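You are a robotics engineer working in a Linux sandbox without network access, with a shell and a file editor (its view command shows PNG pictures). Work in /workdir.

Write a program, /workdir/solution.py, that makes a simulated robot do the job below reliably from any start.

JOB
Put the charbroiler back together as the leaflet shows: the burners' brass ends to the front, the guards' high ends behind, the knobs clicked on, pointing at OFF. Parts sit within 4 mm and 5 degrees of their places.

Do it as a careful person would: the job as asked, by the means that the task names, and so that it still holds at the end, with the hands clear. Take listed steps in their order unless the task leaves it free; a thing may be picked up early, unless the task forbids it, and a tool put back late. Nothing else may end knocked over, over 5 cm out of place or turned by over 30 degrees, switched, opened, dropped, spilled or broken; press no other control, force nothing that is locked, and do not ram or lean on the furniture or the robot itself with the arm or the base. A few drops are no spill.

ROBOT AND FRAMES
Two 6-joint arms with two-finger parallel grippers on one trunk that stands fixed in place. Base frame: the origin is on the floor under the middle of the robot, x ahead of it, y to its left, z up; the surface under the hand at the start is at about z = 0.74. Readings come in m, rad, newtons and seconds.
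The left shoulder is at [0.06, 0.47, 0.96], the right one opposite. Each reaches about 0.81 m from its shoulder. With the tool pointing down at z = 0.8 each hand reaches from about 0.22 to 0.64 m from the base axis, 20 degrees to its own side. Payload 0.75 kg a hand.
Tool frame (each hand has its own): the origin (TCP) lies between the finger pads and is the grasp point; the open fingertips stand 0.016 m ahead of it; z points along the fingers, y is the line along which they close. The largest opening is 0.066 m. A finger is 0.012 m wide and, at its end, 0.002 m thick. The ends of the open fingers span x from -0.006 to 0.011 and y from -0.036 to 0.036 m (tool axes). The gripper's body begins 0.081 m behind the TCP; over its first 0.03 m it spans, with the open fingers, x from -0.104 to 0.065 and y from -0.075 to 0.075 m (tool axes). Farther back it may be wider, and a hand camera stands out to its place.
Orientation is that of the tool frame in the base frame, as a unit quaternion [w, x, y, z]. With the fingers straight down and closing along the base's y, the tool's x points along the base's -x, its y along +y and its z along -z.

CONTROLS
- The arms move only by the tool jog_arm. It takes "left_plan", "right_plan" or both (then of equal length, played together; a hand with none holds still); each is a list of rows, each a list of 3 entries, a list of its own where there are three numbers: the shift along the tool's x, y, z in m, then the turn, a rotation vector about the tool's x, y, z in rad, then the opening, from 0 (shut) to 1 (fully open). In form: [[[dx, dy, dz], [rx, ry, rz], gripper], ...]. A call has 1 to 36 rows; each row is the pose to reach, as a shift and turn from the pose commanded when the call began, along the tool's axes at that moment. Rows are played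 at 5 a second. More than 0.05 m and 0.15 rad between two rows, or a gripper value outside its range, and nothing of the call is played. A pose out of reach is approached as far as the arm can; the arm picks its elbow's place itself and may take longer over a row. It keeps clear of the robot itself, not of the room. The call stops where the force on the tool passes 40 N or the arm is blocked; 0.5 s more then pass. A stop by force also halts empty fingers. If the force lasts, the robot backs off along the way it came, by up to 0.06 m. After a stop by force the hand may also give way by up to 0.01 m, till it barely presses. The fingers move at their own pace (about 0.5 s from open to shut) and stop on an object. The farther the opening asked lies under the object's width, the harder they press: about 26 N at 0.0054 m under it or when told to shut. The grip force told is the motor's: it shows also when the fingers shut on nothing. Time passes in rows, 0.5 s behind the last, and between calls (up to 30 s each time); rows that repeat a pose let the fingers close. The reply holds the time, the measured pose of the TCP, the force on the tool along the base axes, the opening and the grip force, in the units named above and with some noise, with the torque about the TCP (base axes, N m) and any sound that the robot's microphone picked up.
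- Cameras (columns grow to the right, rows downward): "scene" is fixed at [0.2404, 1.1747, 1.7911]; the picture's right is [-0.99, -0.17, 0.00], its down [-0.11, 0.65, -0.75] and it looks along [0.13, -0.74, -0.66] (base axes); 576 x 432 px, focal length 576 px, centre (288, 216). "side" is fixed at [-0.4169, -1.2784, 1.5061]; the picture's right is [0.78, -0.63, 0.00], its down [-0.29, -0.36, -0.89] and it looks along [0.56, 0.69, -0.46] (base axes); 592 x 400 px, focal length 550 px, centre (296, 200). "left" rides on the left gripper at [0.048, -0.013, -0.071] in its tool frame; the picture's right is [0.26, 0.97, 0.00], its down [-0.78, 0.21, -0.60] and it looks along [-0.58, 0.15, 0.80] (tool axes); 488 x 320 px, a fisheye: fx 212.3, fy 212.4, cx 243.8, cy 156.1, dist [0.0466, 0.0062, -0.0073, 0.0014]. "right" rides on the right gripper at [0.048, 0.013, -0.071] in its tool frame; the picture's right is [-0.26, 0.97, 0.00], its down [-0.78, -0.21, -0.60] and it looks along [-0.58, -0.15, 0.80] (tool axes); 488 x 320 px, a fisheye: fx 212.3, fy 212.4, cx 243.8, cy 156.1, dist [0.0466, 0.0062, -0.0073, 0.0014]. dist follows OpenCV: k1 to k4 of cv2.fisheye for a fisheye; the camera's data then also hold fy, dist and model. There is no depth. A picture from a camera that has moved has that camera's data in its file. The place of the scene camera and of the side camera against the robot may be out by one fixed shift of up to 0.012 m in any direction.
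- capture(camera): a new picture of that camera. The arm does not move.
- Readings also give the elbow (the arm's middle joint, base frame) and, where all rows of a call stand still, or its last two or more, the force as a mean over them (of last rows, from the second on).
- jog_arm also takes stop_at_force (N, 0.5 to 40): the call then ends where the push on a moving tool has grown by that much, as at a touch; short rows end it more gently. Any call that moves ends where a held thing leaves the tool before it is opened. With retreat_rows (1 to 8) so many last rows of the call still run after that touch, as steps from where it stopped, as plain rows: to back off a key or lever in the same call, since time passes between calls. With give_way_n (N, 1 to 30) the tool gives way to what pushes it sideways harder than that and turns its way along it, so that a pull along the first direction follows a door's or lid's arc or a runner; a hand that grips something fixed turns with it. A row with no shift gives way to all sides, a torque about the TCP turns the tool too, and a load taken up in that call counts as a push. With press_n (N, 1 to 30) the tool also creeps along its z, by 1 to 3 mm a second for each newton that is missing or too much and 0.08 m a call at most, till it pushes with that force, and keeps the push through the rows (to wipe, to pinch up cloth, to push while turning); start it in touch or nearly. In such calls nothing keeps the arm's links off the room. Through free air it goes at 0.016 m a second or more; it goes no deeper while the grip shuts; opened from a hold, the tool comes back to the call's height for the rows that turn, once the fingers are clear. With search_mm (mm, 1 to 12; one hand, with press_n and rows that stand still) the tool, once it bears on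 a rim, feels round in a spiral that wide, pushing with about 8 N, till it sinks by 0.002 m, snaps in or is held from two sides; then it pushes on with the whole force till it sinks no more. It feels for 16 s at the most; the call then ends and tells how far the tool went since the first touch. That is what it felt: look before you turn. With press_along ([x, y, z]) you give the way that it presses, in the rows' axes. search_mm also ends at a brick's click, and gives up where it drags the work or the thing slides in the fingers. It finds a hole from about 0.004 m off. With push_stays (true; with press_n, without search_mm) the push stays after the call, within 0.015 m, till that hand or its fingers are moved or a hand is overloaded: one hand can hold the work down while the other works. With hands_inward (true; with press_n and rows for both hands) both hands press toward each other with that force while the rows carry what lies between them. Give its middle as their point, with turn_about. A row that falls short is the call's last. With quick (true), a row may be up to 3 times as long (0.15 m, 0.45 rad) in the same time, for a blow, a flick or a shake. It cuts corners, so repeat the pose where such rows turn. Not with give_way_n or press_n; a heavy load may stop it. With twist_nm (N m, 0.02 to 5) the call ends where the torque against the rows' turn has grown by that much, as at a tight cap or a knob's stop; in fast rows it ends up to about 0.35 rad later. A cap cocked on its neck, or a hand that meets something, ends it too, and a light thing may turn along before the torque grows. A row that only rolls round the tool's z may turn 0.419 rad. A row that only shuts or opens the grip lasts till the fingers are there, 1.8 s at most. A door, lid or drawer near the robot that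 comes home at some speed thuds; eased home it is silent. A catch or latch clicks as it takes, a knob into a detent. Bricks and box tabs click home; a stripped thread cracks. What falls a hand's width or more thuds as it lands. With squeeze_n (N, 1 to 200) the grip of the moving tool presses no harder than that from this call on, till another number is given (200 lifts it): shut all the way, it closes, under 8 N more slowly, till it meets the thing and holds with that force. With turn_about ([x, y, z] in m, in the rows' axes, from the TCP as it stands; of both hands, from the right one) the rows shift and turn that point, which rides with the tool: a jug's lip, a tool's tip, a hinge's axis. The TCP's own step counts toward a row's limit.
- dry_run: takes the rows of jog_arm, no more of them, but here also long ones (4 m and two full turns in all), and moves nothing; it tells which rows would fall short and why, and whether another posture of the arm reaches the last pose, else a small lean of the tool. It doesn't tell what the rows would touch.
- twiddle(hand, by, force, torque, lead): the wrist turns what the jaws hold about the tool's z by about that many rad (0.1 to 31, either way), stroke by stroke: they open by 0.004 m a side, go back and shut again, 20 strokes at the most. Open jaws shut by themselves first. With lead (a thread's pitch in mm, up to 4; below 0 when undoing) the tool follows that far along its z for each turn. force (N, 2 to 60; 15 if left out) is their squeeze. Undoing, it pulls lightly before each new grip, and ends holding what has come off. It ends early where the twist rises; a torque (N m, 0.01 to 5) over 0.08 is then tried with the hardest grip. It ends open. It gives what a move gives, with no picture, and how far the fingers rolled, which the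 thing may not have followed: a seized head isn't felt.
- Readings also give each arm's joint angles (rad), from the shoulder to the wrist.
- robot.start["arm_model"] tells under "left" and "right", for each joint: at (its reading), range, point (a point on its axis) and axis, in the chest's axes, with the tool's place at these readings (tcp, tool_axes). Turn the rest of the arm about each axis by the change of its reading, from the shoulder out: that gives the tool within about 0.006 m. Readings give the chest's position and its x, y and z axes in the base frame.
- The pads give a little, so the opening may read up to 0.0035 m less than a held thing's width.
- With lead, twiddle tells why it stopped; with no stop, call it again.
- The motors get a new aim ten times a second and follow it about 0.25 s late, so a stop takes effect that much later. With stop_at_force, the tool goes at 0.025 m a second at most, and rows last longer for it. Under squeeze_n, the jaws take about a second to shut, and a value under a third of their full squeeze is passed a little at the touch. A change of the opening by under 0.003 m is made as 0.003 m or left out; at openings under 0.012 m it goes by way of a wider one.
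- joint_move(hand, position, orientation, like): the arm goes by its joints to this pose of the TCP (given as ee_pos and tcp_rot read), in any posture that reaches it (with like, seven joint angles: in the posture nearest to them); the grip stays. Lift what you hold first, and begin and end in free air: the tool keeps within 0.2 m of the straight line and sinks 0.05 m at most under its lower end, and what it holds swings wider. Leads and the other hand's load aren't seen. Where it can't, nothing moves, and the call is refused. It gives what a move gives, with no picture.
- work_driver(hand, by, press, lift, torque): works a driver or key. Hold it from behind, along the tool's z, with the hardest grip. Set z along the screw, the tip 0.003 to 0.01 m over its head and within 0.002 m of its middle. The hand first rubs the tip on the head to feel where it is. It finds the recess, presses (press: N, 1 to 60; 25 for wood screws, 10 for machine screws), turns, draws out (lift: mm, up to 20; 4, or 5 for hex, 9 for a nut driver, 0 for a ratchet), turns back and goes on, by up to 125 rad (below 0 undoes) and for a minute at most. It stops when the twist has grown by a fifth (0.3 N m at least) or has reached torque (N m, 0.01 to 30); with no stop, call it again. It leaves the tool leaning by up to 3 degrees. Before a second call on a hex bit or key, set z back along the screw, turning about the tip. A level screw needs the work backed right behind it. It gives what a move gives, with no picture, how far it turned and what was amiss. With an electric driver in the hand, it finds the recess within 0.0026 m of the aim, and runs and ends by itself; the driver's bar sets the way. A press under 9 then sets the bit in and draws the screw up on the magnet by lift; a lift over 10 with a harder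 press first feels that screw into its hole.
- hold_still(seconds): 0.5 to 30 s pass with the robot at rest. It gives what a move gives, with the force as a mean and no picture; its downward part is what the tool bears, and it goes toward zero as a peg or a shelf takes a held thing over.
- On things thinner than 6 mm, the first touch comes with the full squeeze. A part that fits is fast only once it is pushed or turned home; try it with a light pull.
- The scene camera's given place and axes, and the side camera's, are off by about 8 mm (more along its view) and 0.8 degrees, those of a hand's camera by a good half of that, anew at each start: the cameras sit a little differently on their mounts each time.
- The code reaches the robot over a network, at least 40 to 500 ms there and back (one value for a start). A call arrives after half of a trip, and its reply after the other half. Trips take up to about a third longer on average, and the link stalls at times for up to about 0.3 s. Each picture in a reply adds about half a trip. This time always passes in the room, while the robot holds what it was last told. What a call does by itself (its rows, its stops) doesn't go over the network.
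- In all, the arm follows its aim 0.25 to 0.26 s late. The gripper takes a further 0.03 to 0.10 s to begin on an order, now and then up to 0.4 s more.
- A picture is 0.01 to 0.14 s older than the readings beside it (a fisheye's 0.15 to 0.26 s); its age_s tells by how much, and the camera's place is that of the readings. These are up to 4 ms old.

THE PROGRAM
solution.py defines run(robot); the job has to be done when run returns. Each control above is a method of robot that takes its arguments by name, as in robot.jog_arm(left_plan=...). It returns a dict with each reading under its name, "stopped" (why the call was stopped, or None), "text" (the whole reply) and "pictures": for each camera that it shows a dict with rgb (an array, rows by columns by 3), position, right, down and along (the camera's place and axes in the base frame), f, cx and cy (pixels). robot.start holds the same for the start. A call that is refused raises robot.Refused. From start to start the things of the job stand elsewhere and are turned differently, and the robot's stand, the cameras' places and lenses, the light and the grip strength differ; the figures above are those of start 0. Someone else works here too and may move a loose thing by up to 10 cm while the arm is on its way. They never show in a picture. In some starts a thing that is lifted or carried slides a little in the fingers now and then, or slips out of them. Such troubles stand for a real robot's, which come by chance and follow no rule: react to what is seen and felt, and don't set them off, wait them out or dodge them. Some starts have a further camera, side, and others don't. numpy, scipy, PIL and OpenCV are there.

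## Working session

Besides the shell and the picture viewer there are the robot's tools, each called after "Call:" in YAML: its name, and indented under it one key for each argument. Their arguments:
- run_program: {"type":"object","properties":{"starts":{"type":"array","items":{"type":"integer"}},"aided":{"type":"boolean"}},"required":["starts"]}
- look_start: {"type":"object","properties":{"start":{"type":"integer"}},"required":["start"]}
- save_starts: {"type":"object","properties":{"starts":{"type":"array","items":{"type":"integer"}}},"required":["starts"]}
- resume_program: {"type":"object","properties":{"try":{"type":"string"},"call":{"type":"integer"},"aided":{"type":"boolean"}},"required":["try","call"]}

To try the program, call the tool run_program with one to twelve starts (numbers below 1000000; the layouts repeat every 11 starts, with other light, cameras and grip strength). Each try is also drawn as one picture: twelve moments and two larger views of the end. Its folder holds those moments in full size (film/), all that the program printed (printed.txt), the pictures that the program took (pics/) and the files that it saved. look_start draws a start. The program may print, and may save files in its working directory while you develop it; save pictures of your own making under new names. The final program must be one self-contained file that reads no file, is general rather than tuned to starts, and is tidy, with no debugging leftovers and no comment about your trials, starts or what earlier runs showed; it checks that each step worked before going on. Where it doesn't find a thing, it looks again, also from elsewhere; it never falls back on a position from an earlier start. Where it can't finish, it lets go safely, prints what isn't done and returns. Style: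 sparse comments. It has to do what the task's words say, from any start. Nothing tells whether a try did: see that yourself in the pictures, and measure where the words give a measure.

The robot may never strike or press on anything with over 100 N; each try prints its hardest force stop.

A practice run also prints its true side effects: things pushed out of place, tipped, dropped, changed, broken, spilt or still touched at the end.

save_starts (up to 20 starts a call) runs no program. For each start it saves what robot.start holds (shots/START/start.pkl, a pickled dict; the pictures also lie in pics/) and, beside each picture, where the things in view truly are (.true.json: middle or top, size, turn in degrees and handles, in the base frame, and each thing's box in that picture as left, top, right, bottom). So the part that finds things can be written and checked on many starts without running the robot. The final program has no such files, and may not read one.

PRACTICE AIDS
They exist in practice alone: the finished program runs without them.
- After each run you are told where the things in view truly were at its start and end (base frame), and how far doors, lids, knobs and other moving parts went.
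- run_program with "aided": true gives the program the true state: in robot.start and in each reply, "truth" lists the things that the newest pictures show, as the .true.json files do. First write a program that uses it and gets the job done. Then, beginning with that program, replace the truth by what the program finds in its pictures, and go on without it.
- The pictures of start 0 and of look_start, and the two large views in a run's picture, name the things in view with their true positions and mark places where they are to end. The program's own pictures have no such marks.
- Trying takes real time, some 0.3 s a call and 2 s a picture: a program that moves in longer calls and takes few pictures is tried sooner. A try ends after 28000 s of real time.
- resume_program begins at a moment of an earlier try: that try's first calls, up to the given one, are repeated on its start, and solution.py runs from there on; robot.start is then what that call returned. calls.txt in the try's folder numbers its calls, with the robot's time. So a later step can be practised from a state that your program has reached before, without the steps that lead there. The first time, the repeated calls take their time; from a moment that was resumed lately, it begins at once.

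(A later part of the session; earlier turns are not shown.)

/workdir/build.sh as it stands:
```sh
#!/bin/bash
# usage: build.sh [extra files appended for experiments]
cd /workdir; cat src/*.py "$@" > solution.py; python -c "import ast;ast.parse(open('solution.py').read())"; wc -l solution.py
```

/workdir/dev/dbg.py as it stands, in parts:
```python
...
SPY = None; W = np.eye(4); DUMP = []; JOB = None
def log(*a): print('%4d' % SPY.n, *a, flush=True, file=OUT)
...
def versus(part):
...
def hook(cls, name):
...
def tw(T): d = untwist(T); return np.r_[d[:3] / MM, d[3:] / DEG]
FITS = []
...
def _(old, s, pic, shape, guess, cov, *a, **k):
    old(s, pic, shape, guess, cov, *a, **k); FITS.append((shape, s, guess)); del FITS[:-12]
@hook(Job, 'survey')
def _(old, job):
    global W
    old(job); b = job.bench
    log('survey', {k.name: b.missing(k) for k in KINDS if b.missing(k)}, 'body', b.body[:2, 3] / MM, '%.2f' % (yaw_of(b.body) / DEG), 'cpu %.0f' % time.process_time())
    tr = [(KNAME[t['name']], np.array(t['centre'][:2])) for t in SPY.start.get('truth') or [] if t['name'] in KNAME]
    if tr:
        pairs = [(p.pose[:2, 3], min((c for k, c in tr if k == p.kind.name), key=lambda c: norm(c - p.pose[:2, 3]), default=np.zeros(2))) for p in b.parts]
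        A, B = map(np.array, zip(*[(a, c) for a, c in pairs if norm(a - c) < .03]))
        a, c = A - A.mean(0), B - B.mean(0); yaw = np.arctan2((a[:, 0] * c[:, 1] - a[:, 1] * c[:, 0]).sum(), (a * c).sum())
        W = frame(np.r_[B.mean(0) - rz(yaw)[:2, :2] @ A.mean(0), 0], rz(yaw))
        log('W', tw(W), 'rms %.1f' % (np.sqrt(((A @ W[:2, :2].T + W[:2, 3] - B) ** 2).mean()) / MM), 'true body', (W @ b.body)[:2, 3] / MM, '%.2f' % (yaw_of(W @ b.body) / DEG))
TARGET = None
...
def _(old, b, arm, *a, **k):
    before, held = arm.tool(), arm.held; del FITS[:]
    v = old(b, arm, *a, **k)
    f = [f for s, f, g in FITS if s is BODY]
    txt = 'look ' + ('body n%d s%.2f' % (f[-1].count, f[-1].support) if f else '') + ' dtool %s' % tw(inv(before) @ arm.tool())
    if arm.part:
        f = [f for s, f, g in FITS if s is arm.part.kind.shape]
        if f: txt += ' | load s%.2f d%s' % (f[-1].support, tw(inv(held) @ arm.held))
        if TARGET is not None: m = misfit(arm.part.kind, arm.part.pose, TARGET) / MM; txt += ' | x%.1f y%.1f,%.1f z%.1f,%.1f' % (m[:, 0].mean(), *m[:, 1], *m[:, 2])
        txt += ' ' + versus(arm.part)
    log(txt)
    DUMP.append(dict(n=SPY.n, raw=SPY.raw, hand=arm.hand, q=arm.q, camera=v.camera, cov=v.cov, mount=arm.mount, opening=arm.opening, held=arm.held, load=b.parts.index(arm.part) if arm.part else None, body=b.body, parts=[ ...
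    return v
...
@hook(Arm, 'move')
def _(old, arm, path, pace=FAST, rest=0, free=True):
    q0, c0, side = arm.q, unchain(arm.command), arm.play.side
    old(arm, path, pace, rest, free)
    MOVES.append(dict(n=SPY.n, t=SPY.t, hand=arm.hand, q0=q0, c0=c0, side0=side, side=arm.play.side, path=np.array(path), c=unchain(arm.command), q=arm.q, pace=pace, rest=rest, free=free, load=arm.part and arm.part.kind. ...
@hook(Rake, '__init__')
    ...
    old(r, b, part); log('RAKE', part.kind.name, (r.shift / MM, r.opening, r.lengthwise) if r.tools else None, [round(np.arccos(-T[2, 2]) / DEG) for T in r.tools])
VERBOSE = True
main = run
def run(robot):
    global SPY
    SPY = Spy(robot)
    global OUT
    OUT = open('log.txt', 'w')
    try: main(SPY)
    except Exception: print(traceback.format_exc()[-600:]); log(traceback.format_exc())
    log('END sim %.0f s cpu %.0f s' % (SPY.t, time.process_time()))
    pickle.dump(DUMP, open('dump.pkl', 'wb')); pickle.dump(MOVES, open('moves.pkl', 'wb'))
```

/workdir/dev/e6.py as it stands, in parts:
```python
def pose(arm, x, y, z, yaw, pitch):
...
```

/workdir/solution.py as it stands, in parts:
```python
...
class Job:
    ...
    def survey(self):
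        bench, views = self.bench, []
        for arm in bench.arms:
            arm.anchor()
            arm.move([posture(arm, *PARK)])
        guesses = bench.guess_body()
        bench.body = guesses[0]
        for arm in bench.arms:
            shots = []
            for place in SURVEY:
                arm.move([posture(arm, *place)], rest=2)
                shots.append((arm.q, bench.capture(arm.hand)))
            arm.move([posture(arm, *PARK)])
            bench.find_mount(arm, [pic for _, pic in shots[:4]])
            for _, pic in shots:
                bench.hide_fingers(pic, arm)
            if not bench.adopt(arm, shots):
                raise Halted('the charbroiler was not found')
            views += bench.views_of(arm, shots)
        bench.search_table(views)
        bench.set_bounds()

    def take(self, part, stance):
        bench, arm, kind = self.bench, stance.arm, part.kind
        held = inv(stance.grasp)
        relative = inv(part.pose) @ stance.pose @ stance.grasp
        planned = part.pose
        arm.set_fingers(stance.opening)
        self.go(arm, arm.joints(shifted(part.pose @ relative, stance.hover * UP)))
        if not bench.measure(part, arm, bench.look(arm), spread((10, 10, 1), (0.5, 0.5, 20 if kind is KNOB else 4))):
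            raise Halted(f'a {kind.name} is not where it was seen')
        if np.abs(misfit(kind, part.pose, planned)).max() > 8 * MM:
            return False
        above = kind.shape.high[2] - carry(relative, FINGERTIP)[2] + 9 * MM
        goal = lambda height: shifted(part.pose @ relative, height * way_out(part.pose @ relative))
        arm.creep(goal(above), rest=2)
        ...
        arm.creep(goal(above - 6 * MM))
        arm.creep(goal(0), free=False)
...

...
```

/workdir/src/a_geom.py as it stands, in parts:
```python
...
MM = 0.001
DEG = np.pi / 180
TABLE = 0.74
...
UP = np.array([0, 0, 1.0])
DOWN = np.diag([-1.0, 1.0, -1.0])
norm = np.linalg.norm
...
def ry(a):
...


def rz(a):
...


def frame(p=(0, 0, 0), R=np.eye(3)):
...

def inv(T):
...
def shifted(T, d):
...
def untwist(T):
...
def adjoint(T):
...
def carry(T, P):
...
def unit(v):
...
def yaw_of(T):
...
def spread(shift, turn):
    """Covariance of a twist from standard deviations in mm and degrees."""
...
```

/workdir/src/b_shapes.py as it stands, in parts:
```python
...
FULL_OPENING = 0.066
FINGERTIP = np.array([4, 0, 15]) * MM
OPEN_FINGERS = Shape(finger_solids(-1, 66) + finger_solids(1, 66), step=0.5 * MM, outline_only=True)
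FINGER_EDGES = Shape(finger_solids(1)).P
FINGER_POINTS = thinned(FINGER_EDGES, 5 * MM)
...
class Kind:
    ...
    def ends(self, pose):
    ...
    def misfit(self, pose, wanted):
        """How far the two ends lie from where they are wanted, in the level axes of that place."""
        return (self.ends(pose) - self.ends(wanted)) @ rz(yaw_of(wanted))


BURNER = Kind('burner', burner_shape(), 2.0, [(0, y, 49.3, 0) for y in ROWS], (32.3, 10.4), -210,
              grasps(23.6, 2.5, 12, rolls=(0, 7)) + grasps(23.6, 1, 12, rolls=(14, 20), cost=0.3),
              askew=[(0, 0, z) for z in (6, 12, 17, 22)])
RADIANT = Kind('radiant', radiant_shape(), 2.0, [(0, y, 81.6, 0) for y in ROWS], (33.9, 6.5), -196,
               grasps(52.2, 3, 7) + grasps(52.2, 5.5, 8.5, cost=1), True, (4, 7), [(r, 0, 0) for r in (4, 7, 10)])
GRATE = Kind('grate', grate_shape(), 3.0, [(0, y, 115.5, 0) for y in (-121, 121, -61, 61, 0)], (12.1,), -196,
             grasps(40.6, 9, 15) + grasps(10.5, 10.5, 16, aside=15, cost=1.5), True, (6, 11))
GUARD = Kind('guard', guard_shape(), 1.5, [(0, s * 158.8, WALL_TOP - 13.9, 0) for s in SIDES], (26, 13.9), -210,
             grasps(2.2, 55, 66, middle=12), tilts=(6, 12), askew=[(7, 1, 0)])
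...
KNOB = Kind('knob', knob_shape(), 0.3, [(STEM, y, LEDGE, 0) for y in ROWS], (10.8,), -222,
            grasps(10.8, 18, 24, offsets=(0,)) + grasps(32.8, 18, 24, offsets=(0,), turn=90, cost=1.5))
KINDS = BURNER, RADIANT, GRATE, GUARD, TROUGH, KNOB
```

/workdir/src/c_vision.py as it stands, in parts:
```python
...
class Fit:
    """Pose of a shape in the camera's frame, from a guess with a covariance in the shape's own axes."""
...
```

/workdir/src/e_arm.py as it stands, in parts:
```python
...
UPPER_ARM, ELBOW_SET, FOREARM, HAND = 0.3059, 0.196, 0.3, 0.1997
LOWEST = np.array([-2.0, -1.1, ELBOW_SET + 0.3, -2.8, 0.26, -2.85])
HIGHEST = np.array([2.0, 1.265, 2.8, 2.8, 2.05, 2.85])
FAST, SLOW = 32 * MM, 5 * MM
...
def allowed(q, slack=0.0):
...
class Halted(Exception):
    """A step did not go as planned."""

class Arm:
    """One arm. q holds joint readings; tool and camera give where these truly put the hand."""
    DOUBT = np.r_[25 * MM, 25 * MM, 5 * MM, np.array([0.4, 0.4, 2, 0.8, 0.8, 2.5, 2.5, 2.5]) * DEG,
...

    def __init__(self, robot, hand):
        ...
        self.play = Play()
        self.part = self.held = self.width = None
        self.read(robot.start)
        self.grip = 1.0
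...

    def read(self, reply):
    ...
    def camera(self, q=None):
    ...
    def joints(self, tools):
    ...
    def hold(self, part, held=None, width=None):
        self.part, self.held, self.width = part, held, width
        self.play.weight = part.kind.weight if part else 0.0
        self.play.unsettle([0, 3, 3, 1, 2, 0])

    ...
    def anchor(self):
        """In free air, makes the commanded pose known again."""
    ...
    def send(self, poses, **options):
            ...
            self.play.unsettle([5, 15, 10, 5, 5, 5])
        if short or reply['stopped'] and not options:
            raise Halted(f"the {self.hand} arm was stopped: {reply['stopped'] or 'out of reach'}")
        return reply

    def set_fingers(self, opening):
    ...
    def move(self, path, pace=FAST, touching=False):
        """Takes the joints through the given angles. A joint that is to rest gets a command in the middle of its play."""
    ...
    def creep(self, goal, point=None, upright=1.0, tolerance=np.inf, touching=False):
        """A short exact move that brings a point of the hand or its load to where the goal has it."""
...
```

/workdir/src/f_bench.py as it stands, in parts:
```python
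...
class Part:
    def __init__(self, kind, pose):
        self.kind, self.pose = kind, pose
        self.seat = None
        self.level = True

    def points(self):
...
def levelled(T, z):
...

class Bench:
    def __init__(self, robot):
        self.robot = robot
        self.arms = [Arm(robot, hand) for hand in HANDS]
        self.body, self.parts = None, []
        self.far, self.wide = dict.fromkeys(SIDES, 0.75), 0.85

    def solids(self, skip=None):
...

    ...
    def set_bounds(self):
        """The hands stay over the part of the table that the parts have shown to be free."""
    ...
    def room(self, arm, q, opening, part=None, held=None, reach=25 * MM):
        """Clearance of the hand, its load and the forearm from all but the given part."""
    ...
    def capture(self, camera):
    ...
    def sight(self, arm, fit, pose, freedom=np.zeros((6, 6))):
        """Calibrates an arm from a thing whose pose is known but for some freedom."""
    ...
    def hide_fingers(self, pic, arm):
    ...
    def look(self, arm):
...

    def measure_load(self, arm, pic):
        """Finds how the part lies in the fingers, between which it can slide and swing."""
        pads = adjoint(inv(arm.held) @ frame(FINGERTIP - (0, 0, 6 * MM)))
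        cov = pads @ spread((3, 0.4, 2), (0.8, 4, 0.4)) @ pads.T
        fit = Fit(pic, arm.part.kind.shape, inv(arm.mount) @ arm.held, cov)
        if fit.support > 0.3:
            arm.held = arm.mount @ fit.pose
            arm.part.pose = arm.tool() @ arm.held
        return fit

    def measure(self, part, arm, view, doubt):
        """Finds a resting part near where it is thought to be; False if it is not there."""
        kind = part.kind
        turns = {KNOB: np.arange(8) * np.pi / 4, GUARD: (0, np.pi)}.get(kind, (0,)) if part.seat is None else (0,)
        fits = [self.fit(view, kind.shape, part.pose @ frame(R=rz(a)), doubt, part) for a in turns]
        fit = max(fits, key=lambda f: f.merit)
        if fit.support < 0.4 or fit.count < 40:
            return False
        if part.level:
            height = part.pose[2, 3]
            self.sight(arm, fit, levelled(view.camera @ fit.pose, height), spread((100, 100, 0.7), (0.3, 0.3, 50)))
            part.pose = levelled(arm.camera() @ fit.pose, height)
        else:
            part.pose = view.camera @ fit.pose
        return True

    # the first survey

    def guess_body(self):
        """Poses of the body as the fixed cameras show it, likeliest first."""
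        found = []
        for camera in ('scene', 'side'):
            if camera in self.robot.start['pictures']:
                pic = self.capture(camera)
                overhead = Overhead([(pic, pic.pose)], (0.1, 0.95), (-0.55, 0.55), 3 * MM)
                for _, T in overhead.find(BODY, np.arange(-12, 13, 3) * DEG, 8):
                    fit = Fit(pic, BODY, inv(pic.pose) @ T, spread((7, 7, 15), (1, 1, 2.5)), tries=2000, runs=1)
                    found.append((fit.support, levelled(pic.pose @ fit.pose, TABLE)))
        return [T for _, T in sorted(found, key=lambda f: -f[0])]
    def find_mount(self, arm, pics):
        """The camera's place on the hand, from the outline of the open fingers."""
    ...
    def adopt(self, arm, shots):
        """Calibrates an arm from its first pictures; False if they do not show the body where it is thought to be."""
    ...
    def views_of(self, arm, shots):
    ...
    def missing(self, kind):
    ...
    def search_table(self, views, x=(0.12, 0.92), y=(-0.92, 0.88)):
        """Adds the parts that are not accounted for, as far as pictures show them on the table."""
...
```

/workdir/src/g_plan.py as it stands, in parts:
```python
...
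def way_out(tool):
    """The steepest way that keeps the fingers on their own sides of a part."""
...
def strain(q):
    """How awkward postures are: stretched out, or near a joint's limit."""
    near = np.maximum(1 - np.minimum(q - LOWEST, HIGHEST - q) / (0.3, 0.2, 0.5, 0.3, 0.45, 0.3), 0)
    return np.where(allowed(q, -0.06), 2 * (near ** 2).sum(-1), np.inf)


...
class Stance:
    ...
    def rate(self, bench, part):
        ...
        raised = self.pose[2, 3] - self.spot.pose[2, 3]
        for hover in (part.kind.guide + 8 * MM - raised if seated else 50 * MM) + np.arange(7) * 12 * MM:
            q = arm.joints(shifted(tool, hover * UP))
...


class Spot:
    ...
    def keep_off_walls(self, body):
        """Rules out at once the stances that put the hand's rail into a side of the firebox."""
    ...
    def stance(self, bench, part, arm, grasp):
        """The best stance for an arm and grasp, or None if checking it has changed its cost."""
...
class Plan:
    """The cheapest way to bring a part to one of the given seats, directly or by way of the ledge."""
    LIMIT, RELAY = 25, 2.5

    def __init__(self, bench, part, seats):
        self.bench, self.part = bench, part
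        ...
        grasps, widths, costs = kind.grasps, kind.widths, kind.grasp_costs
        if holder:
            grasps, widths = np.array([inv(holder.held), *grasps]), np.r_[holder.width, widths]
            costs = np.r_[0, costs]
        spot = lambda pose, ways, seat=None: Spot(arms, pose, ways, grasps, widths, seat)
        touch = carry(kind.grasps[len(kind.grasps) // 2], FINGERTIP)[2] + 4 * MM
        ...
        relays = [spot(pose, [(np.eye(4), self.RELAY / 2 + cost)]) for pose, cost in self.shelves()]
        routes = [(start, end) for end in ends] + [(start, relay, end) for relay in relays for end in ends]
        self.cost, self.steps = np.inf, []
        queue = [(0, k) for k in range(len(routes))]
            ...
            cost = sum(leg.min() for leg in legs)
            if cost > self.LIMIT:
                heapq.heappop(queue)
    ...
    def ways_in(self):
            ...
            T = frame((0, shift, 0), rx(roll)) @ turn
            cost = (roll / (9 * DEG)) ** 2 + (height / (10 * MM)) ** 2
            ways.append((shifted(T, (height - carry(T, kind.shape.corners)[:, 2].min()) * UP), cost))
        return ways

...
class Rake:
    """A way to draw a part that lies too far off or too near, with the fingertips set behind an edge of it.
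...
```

```bash
cd /workdir; python3 - <<'EOF'
import re
def sub(path, old, new, count=1):
    s=open(path).read()
    assert old in s, (path, old[:60])
    open(path,'w').write(s.replace(old,new,count))

sub('src/b_shapes.py', "FINGERTIP = np.array([4, 0, 15]) * MM\n", "FINGERTIP = np.array([4, 0, 15]) * MM\nPADS = frame(FINGERTIP - (0, 0, 6 * MM))\n")
sub('src/b_shapes.py', '''        return (self.ends(pose) - self.ends(wanted)) @ rz(yaw_of(wanted))
''', '''        return (self.ends(pose) - self.ends(wanted)) @ rz(yaw_of(wanted))

    def perches(self):
        """Ways to lie over a seat: home, or with an end or both held up by a guide."""
        length, heights = self.shape.high[0] - self.shape.low[0], (0, *self.gates)
        return [frame((0, 0, (a + b) / 2), ry(np.arcsin((a - b) / length)))
                for a, b in itertools.product(heights, heights) if abs(a - b) < length / 4]
''')

s=open('src/f_bench.py').read()
a=s.index('    def measure_load'); b=s.index('    # the first survey')
s=s[:a]+'''    def measure_load(self, arm, pic):
        """Finds how the part lies in the fingers, between which it can slide and swing."""
        part, A = arm.part, adjoint(inv(arm.held) @ PADS)
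        cov = A @ spread((3, 0.4, 2), (0.8, 3, 0.4)) @ A.T
        if part.kind is BURNER:
            A = adjoint(frame(12 * MM * UP))
            cov += A @ spread(0, (2.5, 0, 0)) @ A.T
        others = [(shape, inv(arm.camera()) @ T) for shape, T in self.solids(part)]
        fits = []
        for changes in self.SLIPS:
            for slide, sink, swing in changes:
                held = PADS @ frame((slide * MM, 0, sink * MM), ry(swing * DEG)) @ inv(PADS) @ arm.held
                fits.append(Fit(pic, part.kind.shape, inv(arm.mount) @ held, cov, others, tries=1500, runs=1))
                fits[-1].merit -= norm((slide, sink, swing)) / 4
            fit = max(fits, key=lambda f: f.merit)
            if fit.support > max(0.85 * arm.load_support, 0.3):
                break
        arm.load_support = fit.support
        if fit.support > 0.25:
            arm.held = arm.mount @ fit.pose
            part.pose = arm.tool() @ arm.held

    def measure(self, part, arm, view, doubt, variants=(np.eye(4),), least=0.4):
        """Finds a resting part near where it is thought to be; False if it is not there."""
        fits = [self.fit(view, part.kind.shape, part.pose @ T, doubt, part) for T in variants]
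        fits[0].merit += 1.5
        fit = max(fits, key=lambda f: f.merit)
        if fit.support < least or fit.count < 40:
            return False
        if part.level:
            height = part.pose[2, 3]
            self.sight(arm, fit, levelled(view.camera @ fit.pose, height), spread((100, 100, 0.7), (0.3, 0.3, 50)))
            part.pose = levelled(arm.camera() @ fit.pose, height)
        else:
            part.pose = view.camera @ fit.pose
        return True

'''+s[b:]
s=s.replace('''class Bench:
    def __init__''','''class Bench:
    SLIPS = ([(0, 0, swing) for swing in (0, -4, 4)],
             [(0, 0, swing) for swing in (-8, 8, -13, 13, -19, 19)] + [(-8, 0, 0), (8, 0, 0), (0, 6, 0)])

    def __init__''')
s=s.replace('''        self.kind, self.pose = kind, pose
        self.seat = None
''','''        self.kind, self.pose, self.home = kind, pose, pose
        self.seat = None
''')
open('src/f_bench.py','w').write(s)

sub('src/e_arm.py', "        self.part = self.held = self.width = None\n        self.read", "        self.hold(None)\n        self.read")
sub('src/e_arm.py', "        self.part, self.held, self.width = part, held, width\n", "        self.part, self.held, self.width, self.load_support = part, held, width, 0.6\n")
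sub('src/e_arm.py', '''class Arm:
''','''class Lost(Halted):
    """A part is not where it was thought to be."""

    def __init__(self, part, how):
        super().__init__(f'a {part.kind.name} {how}')
        self.part = part


class Arm:
''')
sub('src/e_arm.py', '''        if short or reply['stopped'] and not options:
''','''        if self.part and ('left the tool' in str(reply['stopped']) or self.opening < self.width - 6 * MM):
            raise Lost(self.part, 'slipped out of the fingers')
        if short or reply['stopped'] and not options:
''')

sub('src/g_plan.py', '''    near = np.maximum(1 - np.minimum(q - LOWEST, HIGHEST - q) / (0.3, 0.2, 0.5, 0.3, 0.45, 0.3), 0)
    return np.where(allowed(q, -0.06), 2 * (near ** 2).sum(-1), np.inf)
''','''    near = np.maximum(1 - np.minimum(q - LOWEST, HIGHEST - q) / (0.3, 0.2, 0.3, 0.3, 0.45, 0.3), 0)
    stretched = np.maximum(ELBOW_SET + 0.95 - q[..., 2], 0) / 0.4
    return np.where(allowed(q, -0.06), 2 * (near ** 2).sum(-1) + 3 * stretched ** 2, np.inf)
''')
sub('src/g_plan.py', "part.kind.guide + 8", "part.kind.gates[0] + 8")
s=open('src/g_plan.py').read()
s=s.replace('''    """The cheapest way to bring a part to one of the given seats, directly or by way of the ledge."""
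    LIMIT, RELAY = 25, 2.5

    def __init__(self, bench, part, seats):''','''    """The cheapest way to bring a part to one of the given seats, directly or by way of a resting place.
    Without seats, the cheapest way to set it down."""
    RELAY = 2.5

    def __init__(self, bench, part, seats, limit=25):''')
s=s.replace('''        if holder:
            start.least[:] = np.inf''','''        start.keep_off_walls(bench.body)
        if holder:
            start.least[:] = np.inf''')
s=s.replace('''        routes = [(start, end) for end in ends] + [(start, relay, end) for relay in relays for end in ends]
''','''        if holder:
            relays.append(spot(part.home, [(np.eye(4), self.RELAY)]))
        routes = [(start, end) for end in ends or relays] + [(start, relay, end) for relay in relays for end in ends]
''')
s=s.replace("cost > self.LIMIT","cost > limit")
s=s.replace("(height / (10 * MM)) ** 2\n","(height / (10 * MM)) ** 2 + (height > 7 * MM)\n")
open('src/g_plan.py','w').write(s)
EOF
cat > src/h_job.py <<'EOF'


# ---------------------------------------------------------------- the job

# Hand poses as x, y (to the hand's own side), z, yaw and forward lean.
PARK = (0.26, 0.50, 1.08, 0, 0)
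SURVEY = ((0.33, 0.14, 1.06, -50, 0), (0.44, 0.10, 1.08, 0, 10), (0.30, 0.20, 1.06, -20, -10),
          (0.36, 0.36, 1.08, -95, 5), (0.56, 0.34, 1.08, 0, 15), (0.42, 0.38, 1.08, 0, 0),
          (0.28, 0.40, 1.08, 0, -15), (0.30, 0.62, 1.08, 0, -5), (0.48, 0.62, 1.08, 0, 10), (0.60, 0.46, 1.08, 0, 15))
FARTHER = ((0.66, 0.50, 1.03, -20, 25), (0.67, 0.36, 1.05, 0, 30), (0.62, 0.22, 1.07, 10, 30),
           (0.45, 0.45, 1.0, 60, 0), (0.36, 0.55, 1.0, -60, 0), (0.30, 0.28, 1.02, 40, -10))


def posture(arm, x, y, z, yaw, lean):
    return arm.joints(frame((x, y * arm.side, z), rz(yaw * arm.side * DEG) @ ry(-lean * DEG) @ DOWN))


def differs(a, b, shift, turn):
    d = untwist(inv(a) @ b)
    return norm(d[:3]) > shift * MM or norm(d[3:]) > turn * DEG


class Job:
    def __init__(self, robot):
        self.bench = Bench(robot)

    def holder(self):
        return next((arm for arm in self.bench.arms if arm.part), None)

    def loose(self, kind):
        return [part for part in self.bench.parts if part.kind is kind and part.seat is None]

    def free_seats(self, kind):
        """The seats to fill next; the grates go in from the sides to the middle."""
        free = [k for k in range(len(kind.seats)) if all(p.seat != k for p in self.bench.parts if p.kind is kind)]
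        return [k for k in free if kind is not GRATE or k // 2 == free[0] // 2]

    # getting about

    def travel(self, arm, q):
        arm.anchor()
        arm.move(find_route(self.bench, arm, q))

    def park(self, arm):
        if norm(arm.q - posture(arm, *PARK)) > 0.3:
            self.travel(arm, posture(arm, *PARK))

    def go(self, arm, q):
        for other in self.bench.arms:
            if other is not arm:
                self.park(other)
        self.travel(arm, q)

    # finding things

    def survey(self):
        bench, views = self.bench, []
        for arm in bench.arms:
            arm.anchor()
            arm.move([posture(arm, *PARK)])
        guesses = bench.guess_body()
        bench.body = guesses[0]
        for arm in bench.arms:
            shots = []
            for place in SURVEY:
                arm.move([posture(arm, *place)])
                shots.append((arm.q, bench.capture(arm.hand)))
            arm.move([posture(arm, *PARK)])
            bench.find_mount(arm, [pic for _, pic in shots[:4]])
            for _, pic in shots:
                bench.hide_fingers(pic, arm)
            if not bench.adopt(arm, shots):
                raise Halted('the charbroiler was not found')
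            views += bench.views_of(arm, shots)
        bench.search_table(views)
        if any(map(bench.missing, KINDS)):
            bench.search_table(views + self.tour(itertools.product(bench.arms, FARTHER)))
        bench.set_bounds()

    def tour(self, stops):
        views = []
        for arm, place in stops:
            if arm.grip < 1:
                arm.set_fingers(FULL_OPENING)
            self.go(arm, posture(arm, *place))
            views.append(self.bench.look(arm))
        return views

    def look_round(self, near=None):
        """Looks for the parts that are missing: about a place, or everywhere."""
        bench = self.bench
        stops = list(itertools.product(bench.arms, SURVEY + FARTHER))
        if near is not None:
            away = lambda stop: norm(carry(stop[0].tool(posture(*stop[:1], *stop[1])), np.array([-0.1, 0, 0.28])) - near)
            nearest = sorted(stops, key=away)[:5]
            stops = [stop for stop in stops if stop in nearest]
        bench.search_table(self.tour(stops))

    def confirm(self, part, arm):
        """Looks at a part before touching it; False if it lies so differently that the plan must change."""
        planned, kind = part.pose, part.kind
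        turns = {KNOB: 8, GUARD: 2}.get(kind, 1) if part.level else 1
        variants = [frame(R=rz(2 * np.pi * k / turns)) for k in range(turns)]
        doubt = spread((10, 10, 1), (0.5, 0.5, 20 if kind is KNOB else 4)) if part.level else spread(2, 2)
        if not self.bench.measure(part, arm, self.bench.look(arm), doubt, variants, 0.4 if part.level else 0.3):
            raise Lost(part, 'is not where it was seen')
        return np.abs(kind.misfit(part.pose, planned)).max() < 8 * MM

    # taking

    def fetch(self, kind):
        """Takes the handiest loose part, or draws one closer."""
        bench = self.bench
        awkward = {part: min(strain(arm.joints(part.pose @ kind.grasps)).min() for arm in bench.arms)
                   for part in self.loose(kind)}
        parts = sorted(awkward, key=lambda part: (part.pose[2, 3] < TABLE + 0.02, awkward[part]))
        for limit in (12, 25):
            for part in parts:
                steps = Plan(bench, part, self.free_seats(kind), limit).steps if awkward[part] < limit - 10.5 else []
                if steps:
                    return self.take(part, steps[0])
                if part.pose[2, 3] > TABLE + 0.02:
                    break
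                rake = Rake(bench, part) if kind in (GRATE, RADIANT) and limit == 12 else None
                if rake and rake.tools:
                    return self.rake(part, rake)
        raise Halted(f'no {kind.name} can be taken')

    def take(self, part, stance):
        bench, arm, kind = self.bench, stance.arm, part.kind
        relative = inv(part.pose) @ stance.pose @ stance.grasp
        goal = lambda height: shifted(part.pose @ relative, height * way_out(part.pose @ relative))
        arm.set_fingers(stance.opening)
        self.go(arm, arm.joints(shifted(goal(0), stance.hover * UP)))
        if not self.confirm(part, arm):
            return
        above = kind.shape.high[2] - carry(relative, FINGERTIP)[2] + 9 * MM
        arm.creep(goal(above))
        bench.measure(part, arm, bench.look(arm), spread((2, 2, 1), (0.5, 0.5, 6 if kind is KNOB else 1)))
        arm.creep(goal(above - 5 * MM), upright=0.5, tolerance=MM)
        arm.creep(goal(0), tolerance=1.2 * MM, touching=True)
        if arm.tool()[2, 3] - goal(0)[2, 3] > 4 * MM:
            raise Halted(f'the fingers did not get down beside a {kind.name}')
        arm.set_fingers(0)
        if abs(arm.opening - stance.width + 2 * MM) > 4 * MM:
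            arm.set_fingers(stance.opening)
            raise Halted(f'the fingers missed a {kind.name}')
        lift = [goal(12 * MM), shifted(goal(0), stance.hover * UP)]
        if part.pose[2, 3] < TABLE + 0.01:
            part.home = part.pose
        arm.hold(part, inv(stance.grasp), stance.width)
        for tool in lift:
            arm.creep(tool)
        bench.look(arm)
        if arm.load_support < 0.25:
            raise Lost(part, 'did not come up with the hand')

    def rake(self, part, rake):
        bench, arm, planned = self.bench, rake.arm, part.pose
        arm.set_fingers(rake.opening)
        self.go(arm, arm.joints(shifted(rake.tools[0], 45 * MM * UP)))
        if not self.confirm(part, arm):
            return
        tools = part.pose @ inv(planned) @ np.array(rake.tools)
        arm.creep(shifted(tools[0], 14 * MM * UP), upright=0.5, tolerance=2 * MM)
        tools[:, 2, 3] -= (12 if rake.lengthwise else 2) * MM
        arm.creep(tools[0], touching=True)
        arm.move(arm.joints(tools[1:]), SLOW, touching=True)
        part.pose = shifted(part.pose, rake.shift)
        arm.creep(shifted(tools[-1], 55 * MM * UP))
        if not bench.measure(part, arm, bench.look(arm), spread((18, 12, 1), (0.5, 0.5, 10))):
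            raise Lost(part, 'did not follow the fingers')

    # putting

    def line_up(self, arm, pose, tolerance):
        for _ in range(4):
            arm.creep(pose @ inv(arm.held), pose[:3, 3], 0.4, tolerance)
            self.bench.look(arm)
            if np.abs(arm.part.kind.misfit(arm.part.pose, pose) * (1, 1, 0.4)).max() < 1.2 * tolerance:
                break

    def lower(self, arm, stance):
        """Lowers the load through each guide of its seat; where it catches, it is lifted and aimed a little aside."""
        part, kind = arm.part, arm.part.kind
        raised = carry(stance.pose, kind.shape.corners)[:, 2].min() - stance.spot.pose[2, 3]
        bias = np.zeros(3)
        at = lambda height: shifted(stance.pose, stance.pose[:3, :3] @ bias + height * UP)
        for gate in kind.gates - raised:
            if gate < MM:
                self.line_up(arm, at(0), 0.8 * MM)
                return True
            for aside in (1.5, -1.5, 0, None):
                self.line_up(arm, at(gate + 4 * MM), 0.8 * MM)
                inside = at(gate - 7 * MM if gate > 9 * MM else 0)
                arm.creep(inside @ inv(arm.held), inside[:3, 3], touching=True)
                self.bench.look(arm)
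                heights = kind.misfit(part.pose, inside)[:, 2]
                if heights.max() < 3.5 * MM:
                    break
                if aside is None or differs(arm.held, inv(stance.grasp), 8, 10):
                    return False
                bias[1] = aside * MM
                if gate == kind.gates[0] - raised:
                    bias[0] += np.clip(0.3 * (heights[0] - heights[1]), -1.2 * MM, 1.2 * MM)
        arm.creep(at(0) @ inv(arm.held), at(0)[:3, 3], touching=True)
        return True

    def press_on(self, arm, stance):
        """Sets a knob on its stem and pushes it home."""
        self.line_up(arm, shifted(stance.pose, (KNOB.gates[0] + 3 * MM) * UP), 0.7 * MM)
        down = (-arm.tool()[2, :3]).tolist()
        reply = arm.send([arm.command] * 4, press_n=20, press_along=down, search_mm=3)
        self.bench.look(arm)
        return True

    def put(self, stance):
        bench, arm, seat = self.bench, stance.arm, stance.spot.seat
        part, kind = arm.part, arm.part.kind
        at = lambda height: shifted(stance.pose, height * UP)
        self.go(arm, arm.joints(at(stance.hover) @ inv(arm.held)))
        bench.look(arm)
        if differs(arm.held, inv(stance.grasp), 4, 4):
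            return
        if seat is None:
            self.line_up(arm, at(9 * MM), 2 * MM)
            arm.creep(at(0) @ inv(arm.held), at(0)[:3, 3], tolerance=1.5 * MM, touching=True)
        elif not (self.press_on if kind is KNOB else self.lower)(arm, stance):
            raise Halted(f'a {kind.name} keeps catching on its seat')
        arm.hold(None)
        arm.set_fingers(stance.opening)
        part.pose = min((stance.spot.pose @ turn for turn in kind.turns), key=lambda T: norm(T - stance.pose))
        part.level = seat is None
        tool = arm.tool()
        arm.creep(shifted(tool, 25 * MM * way_out(tool)), touching=True)
        arm.creep(shifted(tool, max(stance.hover, 45 * MM) * UP))
        if seat is None:
            if not bench.measure(part, arm, bench.look(arm), spread((4, 4, 1), (0.5, 0.5, 4))):
                raise Lost(part, 'is not where it was set down')
        elif self.sits(part, arm):
            part.seat = seat

    def sits(self, part, arm):
        """Whether a part that has been let go over its seat lies in it."""
        bench, kind, wanted = self.bench, part.kind, part.pose
        for q in viewpoints(bench, arm, part)[:2]:
            self.travel(arm, q)
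            part.pose = wanted
            if bench.measure(part, arm, bench.look(arm), spread((2, 2.5, 1.5), (4, 1, 1.2)), kind.perches(), 0.28):
                if np.abs(kind.misfit(part.pose, wanted)).max() < 3.4 * MM and not differs(part.pose, wanted, 3.6, 4.5):
                    part.pose = levelled(part.pose, wanted[2, 3])
                    return True
        return False

    # the whole

    def recover(self, trouble):
        """Gets the hands back into free air, and finds a lost part again."""
        bench = self.bench
        for arm in bench.arms:
            if isinstance(trouble, Lost) and arm.part is trouble.part:
                arm.hold(None)
            if arm.tool()[2, 3] < 1.0:
                try:
                    arm.creep(shifted(arm.tool(), 45 * MM * way_out(arm.tool())), touching=True)
                except Halted:
                    continue
        if isinstance(trouble, Lost):
            bench.parts.remove(trouble.part)
            self.look_round(trouble.part.pose[:3, 3])

    def advance(self, kind):
        holder = self.holder()
        if holder:
            plans = (Plan(self.bench, holder.part, seats).steps for seats in (self.free_seats(kind), []))
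            steps = next((steps for steps in plans if steps), None)
            if not steps:
                raise Halted(f'there is nowhere to put the {kind.name}')
            self.put(steps[0])
        elif self.loose(kind):
            self.fetch(kind)
        else:
            self.look_round()
            if not self.loose(kind):
                raise Halted(f'a {kind.name} is missing')

    def install(self, kind):
        """Seats all parts of a kind; False if too much goes wrong."""
        setbacks, trouble = 0, None
        for _ in range(12 * len(kind.seats)):
            try:
                if trouble:
                    pending, trouble = trouble, None
                    self.recover(pending)
                self.advance(kind)
            except Halted as error:
                print(error)
                setbacks, trouble = setbacks + 1, error
            if not self.free_seats(kind) or setbacks > 6:
                break
        return not self.free_seats(kind)

    def run(self):
        self.survey()
        for kind in KINDS:
            if not self.install(kind):
                print('not done:', kind.name)
                break
        for arm in self.bench.arms:
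            self.park(arm)


def run(robot):
    Job(robot).run()
EOF
cat >> src/g_plan.py <<'EOF'


def viewpoints(bench, arm, part):
    """Postures near the present one whose camera shows much of a part from close by, best first."""
    tool, rated = arm.tool(), []
    back = unit(tool[:3, 0] * (1, 1, 0))
    for away, up, tip in itertools.product((0, 40, 80, 120), (0, 30, 60), (0, -15, 15)):
        q = arm.joints(shifted(tool, (away * back + up * UP) * MM) @ frame(R=ry(tip * DEG)))
        if allowed(q, -0.05) and bench.room(arm, q, arm.opening) > 12 * MM:
            X = carry(inv(arm.camera(q)), part.points())
            across, down = np.arctan2(X[:, :2], X[:, 2:]).T
            shown = (np.abs(across) < 0.9) & (down > -0.68) & (down < 0.3)
            rated.append((shown.mean() - 2 * norm(X.mean(0)) - 0.03 * strain(q) - abs(tip) / 300, q))
    chosen = []
    for _, q in sorted(rated, key=lambda r: -r[0]):
        if all(norm(arm.camera(q)[:3, 3] - arm.camera(other)[:3, 3]) > 45 * MM for other in chosen):
            chosen.append(q)
    return chosen or [arm.q]
EOF
python3 - <<'EOF'
s=open('/workdir/dev/dbg.py').read()
s=s.replace("misfit(arm.part.kind, arm.part.pose, TARGET)","arm.part.kind.misfit(arm.part.pose, TARGET)")
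s=s.replace("if f: txt += ' | load s%.2f d%s' % (f[-1].support, tw(inv(held) @ arm.held))","if f: txt += ' | load s%.2f/%d d%s' % (arm.load_support, len(f), tw(inv(PADS) @ arm.held @ inv(held) @ PADS))")
s=s.replace("del FITS[:-12]","del FITS[:-30]")
s=s.replace("def _(old, arm, path, pace=FAST, rest=0, free=True):","def _(old, arm, path, pace=FAST, touching=False):")
s=s.replace("    old(arm, path, pace, rest, free)\n","    try: old(arm, path, pace, touching)\n    except Halted: snap('halt', hand=arm.hand, q0=q0, path=path); raise\n")
s=s.replace("rest=rest, free=free","rest=0, free=not touching")
s=s.replace("VERBOSE = True","""def snap(why, **more):
    b = JOB.bench
    arms = [{k: v for k, v in a.__dict__.items() if k not in ('robot', 'play', 'part', 'sights')} for a in b.arms]
    SNAPS.append(dict(n=SPY.n, why=why, body=b.body, far=b.far, wide=b.wide, parts=[(p.kind.name, p.pose, p.seat, p.level, p.home) for p in b.parts], arms=arms, loads=[b.parts.index(a.part) if a.part in b.parts else None for a in b.arms], **more))
SNAPS = []
old_route = find_route
def find_route(bench, arm, goal, *a, **k):
    t = time.process_time()
    try: r = old_route(bench, arm, goal, *a, **k)
    except Halted: snap('route', hand=arm.hand, goal=goal); raise
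    if time.process_time() - t > 3: log('slow route %.1f' % (time.process_time() - t))
    return r
@hook(Job, 'recover')
def _(old, job, trouble):
    log('TROUBLE', trouble); snap('trouble'); old(job, trouble)
@hook(Job, 'sits')
def _(old, job, part, arm):
    wanted = part.pose; ok = old(job, part, arm)
    log('SITS' if ok else 'MISSEATED', part.kind.name, tw(inv(wanted) @ part.pose), versus(part)); return ok
@hook(Job, 'advance')
def _(old, job, kind):
    snap('advance'); old(job, kind)
@hook(Bench, 'search_table')
def _(old, b, *a, **k):
    n = len(b.parts); old(b, *a, **k)
    log('search', len(b.parts) - n, 'found; missing', {k.name: b.missing(k) for k in KINDS if b.missing(k)}, [(p.kind.name, (p.pose[:2, 3] / MM).round(), versus(p)) for p in b.parts[n:]] if n else '')
@hook(Job, 'install')
def _(old, job, kind):
    return old(job, kind) if not ONLY or kind.name in ONLY else True
def report():
    if not JOB or JOB.bench.body is None: return
    b = JOB.bench
    print('seated', ''.join(str(sum(p.seat is not None for p in b.parts if p.kind is k)) for k in KINDS), 'calls', SPY.n, 'sim %.0f cpu %.0f' % (SPY.t, time.process_time()))
ONLY = ()
VERBOSE = True""")
s=s.replace("    global W\n    old(job); b = job.bench","    global W, JOB\n    JOB = job; old(job); b = job.bench")
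s=s.replace("    pickle.dump(DUMP, open('dump.pkl', 'wb'))","    report(); pickle.dump(dict(snaps=SNAPS, start={k: v for k, v in robot.start.items() if k != 'pictures'}, W=W), open('snaps.pkl', 'wb'))\n    pickle.dump(DUMP, open('dump.pkl', 'wb'))")
open('/workdir/dev/dbg.py','w').write(s)
EOF
./build.sh dev/dbg.py; df -h /workdir | tail -1; du -sh runs
```

```text
1913 solution.py
/dev/vda        252G  2.4G   79G   3% /
526M	runs
```

Call:
run_program:
  starts: [16]
  aided: true

```text
start 16: the program ran to its end; ended at 300 s after 137 calls; force stops 0; side effects: none; picture: runs/017_start16/film.png
truly, at the start (base frame, m): tube burner middle [0.264, 0.413, 0.752], turned 11.0 degrees; flame radiant middle [0.47, 0.36, 0.753], turned 0.0 degrees; tube burner middle [0.337, 0.391, 0.752], turned -1.0 degrees; flame radiant middle [0.563, 0.355, 0.753], turned -1.0 degrees; tube burner middle [0.39, 0.332, 0.752], turned 7.0 degrees; flame radiant middle [0.658, 0.344, 0.753], turned -2.0 degrees; cast iron grate middle [0.257, -0.324, 0.752], turned -14.0 degrees; cast iron grate middle [0.378, -0.315, 0.752], turned 4.0 degrees; cast iron grate middle [0.474, -0.302, 0.752], turned -1.0 degrees; cast iron grate middle [0.555, -0.303, 0.752], turned 3.0 degrees; cast iron grate middle [0.697, -0.304, 0.752], turned 21.0 degrees; splash guard middle [0.457, 0.551, 0.781], turned -103.0 degrees; splash guard middle [0.439, 0.67, 0.781], turned -100.0 degrees; grease trough middle [0.698, -0.546, 0.76], turned 89.0 degrees; gas knob middle [0.334, -0.548, 0.755], turned -69.0 degrees; gas knob middle [0.397, -0.505, 0.755], turned -80.0 degrees
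truly, at the end (base frame, m): tube burner middle [0.52, 0.131, 0.802], turned -90.0 degrees; flame radiant middle [0.47, 0.36, 0.753], turned 0.0 degrees; tube burner middle [0.52, 0.03, 0.802], turned -90.0 degrees; flame radiant middle [0.563, 0.355, 0.753], turned -1.0 degrees; tube burner middle [0.39, 0.332, 0.752], turned 7.0 degrees; flame radiant middle [0.658, 0.344, 0.753], turned -2.0 degrees; cast iron grate middle [0.257, -0.324, 0.752], turned -14.0 degrees; cast iron grate middle [0.378, -0.315, 0.752], turned 4.0 degrees; cast iron grate middle [0.474, -0.302, 0.752], turned -1.0 degrees; cast iron grate middle [0.555, -0.303, 0.752], turned 3.0 degrees; cast iron grate middle [0.697, -0.304, 0.752], turned 21.0 degrees; splash guard middle [0.457, 0.551, 0.781], turned -103.0 degrees; splash guard middle [0.439, 0.67, 0.781], turned -100.0 degrees; grease trough middle [0.698, -0.546, 0.76], turned 89.0 degrees; gas knob middle [0.334, -0.548, 0.755], turned -69.0 degrees; gas knob middle [0.397, -0.505, 0.755], turned -80.0 degrees
a burner is not where it was seen
no burner can be taken
no burner can be taken
no burner can be taken
no burner can be taken
no burner can be taken
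no burner can be taken
not done: burner
seated 200000 calls 137 sim 300 cpu 68
```

```bash
cd /workdir; cut -c1-210 runs/017_start16/log.txt | head -120
```

```text
  48 search 17 found; missing {} 
  48 survey {} body [505.7  21.5] -0.30 cpu 47
  48 W [13.9  6.3  0.   0.   0.   0.2] rms 0.8 true body [519.5  30. ] -0.06
  48 PLAN burner [378. 325. 740.] cost inf 0.1s seat None 
  48 PLAN burner [251. 406. 740.] cost 1.5 0.3s seat 2 l p-22 r20 o0 w24 t0 z0 op3.5 h50 | l p-22 r20 o0 w24 t0 z0 op5.0 h40
  51 look body n0 s0.00 dtool [0. 0. 0. 0. 0. 0.]
  51 measure burner True n153 s0.87 d [-0.8  0.4  0.   0.   0.   0. ] true-mine [-0.1 -1.1  0. ] yaw -0.1
  52   creep err [-1.   0.3 -1.9] [ 0.   0.5 -0.1]
  53 look body n0 s0.00 dtool [0. 0. 0. 0. 0. 0.]
  53 measure burner True n211 s0.77 d [ 0.2 -0.1  0.   0.   0.   0.1] true-mine [-0.2 -0.9  0. ] yaw -0.2
  55   creep err [-0.3  0.  -0.2] [0.4 0.5 0.3]
  56   creep err [0.9 0.5 0.8] [ 0.2 -0.1  0.1]
  57 fingers 0.0 -> 22.9 F26 moved [ 0.3  0.1  0.4  0.2 -0.1  0. ]
  58   creep err [-2.1 -0.6  0.2] [-0.1 -0.3  0.1]
  59   creep err [ 0.4 -1.9 -0.7] [-0.6 -0.3  0.4]
  60 look body n0 s0.00 dtool [0. 0. 0. 0. 0. 0.] | load s0.68/3 d[ 0.5  0.2  0.2 -0.   0.1  0.2] true-mine [ 0.3 -0.7  0. ] yaw 0.5
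  60 PLAN burner [251. 403. 789.] cost 0.2 0.1s seat 2 l p-23 r20 o1 w24 t0 z0 op5.0 h40
  63 look body n166 s0.64 dtool [ 0.4  0.4  1.1 -0.  -0.  -0.1] | load s0.55/12 d[ 0.3  0.   0.3 -0.3  0.2  0. ] | x-4.3 y0.5,1.6 z32.4,30.1 true-mine [ 1.4  0.6 -0.6] yaw -0.3
  65   creep err [-0.  -0.   0.2] [-0.2  0.2  0.1]
  66 look body n157 s0.61 dtool [ 0.4  0.1  0.5 -0.   0.   0. ] | load s0.56/3 d[ 0.  -0.  -0.1 -0.6  0.4  0.1] | x-0.3 y-0.2,0.9 z37.0,35.0 true-mine [ 0.5  0.2 -0.3] yaw -0.2
  67   creep err [-1.1  1.  -0.1] [-0.   0.1  0. ]
  68 look body n169 s0.71 dtool [-0.2 -0.  -0.1  0.  -0.   0. ] | load s0.54/3 d[-0.1 -0.   0.   0.2 -0.  -0.1] | x-0.9 y0.9,0.8 z25.4,25.2 true-mine [ 1.1 -0.4  0.4] yaw 0.1
  71   creep err [ 0.4 -0.6  0.2] [-0.6 -0.2 -0. ]
  72 look body n217 s0.73 dtool [-0.1  0.2 -0.1 -0.1  0.   0.1] | load s0.54/3 d[-0.  -0.   0.  -0.1 -0.   0. ] | x0.5 y-0.3,-0.4 z14.5,15.2 true-mine [ 0.8 -0.2 -0.1] yaw 0.1
  73   creep err [ 0.5 -1.7  2.6] [-0.6 -0.2 -0.2]
  74 look body n228 s0.72 dtool [ 0.1  0.1  0.1  0.   0.  -0. ] | load s0.52/3 d[ 0.  -0.1  0.   0.6  0.  -0.2] | x0.4 y-1.4,-2.1 z5.7,6.0 true-mine [ 0.9 -0.  -0.2] yaw 0.3
  75   creep err [-0.2  0.4  0.4] [-0.6 -0.1  0.3]
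  77   creep err [-1.3 -0.5  0.3] [0.9 0.2 0. ]
  78   creep err [-0.1 -0.6 -1.2] [ 0.7  0.1 -0. ]
  80 look body n700 s0.55 dtool [-0.9 -0.3  0.7  0.1 -0.2 -0. ]
  80 measure burner True n191 s0.62 d [ 1.8  1.3 -0.7  1.5 -0.2  0.4] true-mine [-1.5 -0.5  1.4] yaw -0.4
  80 SITS burner [1.8 1.3 0.  0.  0.  0.4] true-mine [-1.6 -0.8  0.7] yaw -0.4
  80 PLAN burner [378. 325. 740.] cost inf 0.0s seat None 
  80 PLAN burner [324. 384. 740.] cost 3.0 0.3s seat 1 l p15 r20 o-10 w24 t0 z0 op3.5 h50 | l p15 r20 o-10 w24 t0 z6 op7.0 h34
  83 look body n46 s0.91 dtool [0. 0. 0. 0. 0. 0.]
  83 measure burner False n189 s0.28 d [0. 0. 0. 0. 0. 0.] true-mine [-50.2   5.6   0. ] yaw -0.2
  83 TROUBLE a burner is not where it was seen
  84   creep err [ 2.1 -1.6  2.3] [ 0.2 -0.1  0.2]
  87 look body n1370 s0.57 dtool [ 0.1  0.3 -0.1 -0.1 -0.1 -0. ]
  89 look body n907 s0.53 dtool [-0.   0.1  0.2  0.1 -0.   0. ]
  91 look body n188 s0.70 dtool [ 0. -0. -0.  0. -0.  0.]
  93 look body n511 s0.53 dtool [-0.1  0.4  0.2  0.1 -0.1 -0.2]
  95 look body n410 s0.71 dtool [ 0.3  0.   0.1  0.  -0.   0. ]
  95 search 1 found; missing {} [('burner', array([318., 334.]), 'true-mine [0.  0.1 0. ] yaw -0.1')]
  95 PLAN burner [378. 325. 740.] cost inf 0.0s seat None 
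  95 PLAN burner [318. 334. 740.] cost 2.1 0.3s seat 1 l p16 r14 o1 w24 t0 z0 op3.5 h50 | l p16 r14 o1 w24 t0 z6 op7.0 h34
  98 look body n42 s0.88 dtool [0. 0. 0. 0. 0. 0.]
  98 measure burner True n267 s0.79 d [ 0.6  1.   0.   0.   0.  -0.2] true-mine [-0.6 -0.9  0. ] yaw 0.1
  99   creep err [-0.9  1.8 -1.2] [ 0.3  0.5 -0. ]
 100 look body n44 s0.90 dtool [0. 0. 0. 0. 0. 0.]
 100 measure burner True n291 s0.71 d [0.2 0.1 0.  0.  0.  0. ] true-mine [-0.8 -1.   0. ] yaw 0.0
 103   creep err [-0.2  0.4 -0.7] [-0.2  0.  -0. ]
 107   creep err [ 0.3 -1.8  0.9] [-0.3 -0.3 -0.3]
 108 fingers 0.0 -> 22.5 F26 moved [ 0.2 -0.6  0.3  0.2  0.1  0.1]
 109   creep err [ 1.1 -0.9  1.9] [ 0.3 -0.1  0.2]
 110   creep err [-1.8  2.1 -1.1] [0.1 0.  0.2]
 111 look body n17 s0.84 dtool [0. 0. 0. 0. 0. 0.] | load s0.66/3 d[ 1.4  0.1  0.9 -0.2  0.1 -0.2] true-mine [-1.6 -0.6 -0.4] yaw 0.6
 111 PLAN burner [315. 339. 788.] cost 0.7 0.2s seat 1 l p15 r14 o-1 w24 t0 z6 op7.0 h34
 113 look body n490 s0.70 dtool [-0.6  0.5  0.5  0.1 -0.1 -0. ] | load s0.68/3 d[-0.5 -0.  -0.3  0.6 -0.7  0. ] | x-2.1 y1.5,1.0 z30.4,26.8 true-mine [0.3 0.  0.1] yaw 0.2
 117   creep err [-0.1  0.6  1.8] [ 0.  -0.4  0. ]
 118 look body n513 s0.70 dtool [-0.  -0.   0.  -0.  -0.   0.1] | load s0.68/3 d[ 0.  -0.   0.   0.2 -0.   0.1] | x-0.2 y0.8,0.4 z31.4,32.6 true-mine [ 0.6 -0.6 -0.3] yaw 0.2
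 119   creep err [ 0.4 -0.8  1.7] [ 0.2 -0.4 -0.2]
 120 look body n423 s0.68 dtool [ 0.2  0.   0.3  0.1  0.  -0. ] | load s0.66/3 d[ 0.   0.   0.  -0.1 -0.  -0. ] | x0.7 y-0.6,-1.1 z20.1,21.3 true-mine [ 0.8 -0.1  0. ] yaw 0.2
 121   creep err [ 0.4 -0.5  0.6] [ 0.5  0.  -0.2]
 122 look body n388 s0.73 dtool [-0.   0.2  0.  -0.1 -0.1 -0. ] | load s0.65/3 d[-0. -0. -0. -0.  0. -0.] | x0.4 y-0.5,-1.0 z9.2,8.9 true-mine [ 1.  -0.1 -0.3] yaw 0.2
 123   creep err [-0.2  0.   0.1] [ 0.5  0.4 -0. ]
 124 look body n377 s0.73 dtool [-0.2 -0.1 -0.2 -0.  -0.   0.1] | load s0.66/3 d[-0. -0.  0.  0.  0.  0.] | x-0.4 y0.3,-0.0 z9.3,7.8 true-mine [ 0.7 -0.   0.1] yaw 0.2
 125   creep err [-0.8  0.2 -0.1] [-0.  -0.1 -0.2]
 126 look body n366 s0.69 dtool [ 0.   0.1 -0.   0.   0.   0. ] | load s0.61/3 d[ 0.1  0.  -0.  -0.1 -0.1 -0. ] | x-0.8 y0.5,-0.4 z-0.2,0.1 true-mine [ 0.2 -0.1 -0.2] yaw 0.3
 127   creep err [-0.3 -0.1 -0.2] [-0.3 -0.2  0.2]
 129   creep err [ 1.9 -2.1  3.1] [ 0.1 -0.4  0. ]
 130   creep err [ 0.1  0.1 -1.2] [ 0.4 -0.   0. ]
 132 look body n1040 s0.67 dtool [0.1 0.2 0.2 0.1 0.1 0. ]
 132 measure burner True n247 s0.63 d [ 0.2  0.1  0.4  0.6 -0.5  0.6] true-mine [0.3 0.  0.3] yaw -0.5
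 132 SITS burner [0.2 0.1 0.  0.  0.  0.6] true-mine [ 0.2 -0.1  0.7] yaw -0.5
 132 PLAN burner [378. 325. 740.] cost inf 0.0s seat None 
 132 PLAN burner [378. 325. 740.] cost inf 0.0s seat None 
 132 TROUBLE no burner can be taken
 133   creep err [-0.2 -0.3 -1.5] [ 0.5 -0.   0. ]
 133 PLAN burner [378. 325. 740.] cost inf 0.0s seat None 
 133 PLAN burner [378. 325. 740.] cost inf 0.0s seat None 
 133 TROUBLE no burner can be taken
 134   creep err [-0.3  1.   0.6] [ 0.2 -0.2  0. ]
 134 PLAN burner [378. 325. 740.] cost inf 0.0s seat None 
 134 PLAN burner [378. 325. 740.] cost inf 0.0s seat None 
 134 TROUBLE no burner can be taken
 135   creep err [-0.2  0.8 -0.3] [ 0.3 -0.3  0.1]
 135 PLAN burner [378. 325. 740.] cost inf 0.0s seat None 
 135 PLAN burner [378. 325. 740.] cost inf 0.0s seat None 
 135 TROUBLE no burner can be taken
 135 PLAN burner [378. 325. 740.] cost inf 0.0s seat None 
 135 PLAN burner [378. 325. 740.] cost inf 0.0s seat None 
 135 TROUBLE no burner can be taken
 135 PLAN burner [378. 325. 740.] cost inf 0.0s seat None 
 135 PLAN burner [378. 325. 740.] cost inf 0.0s seat None 
 137 END sim 300 s cpu 68 s
```

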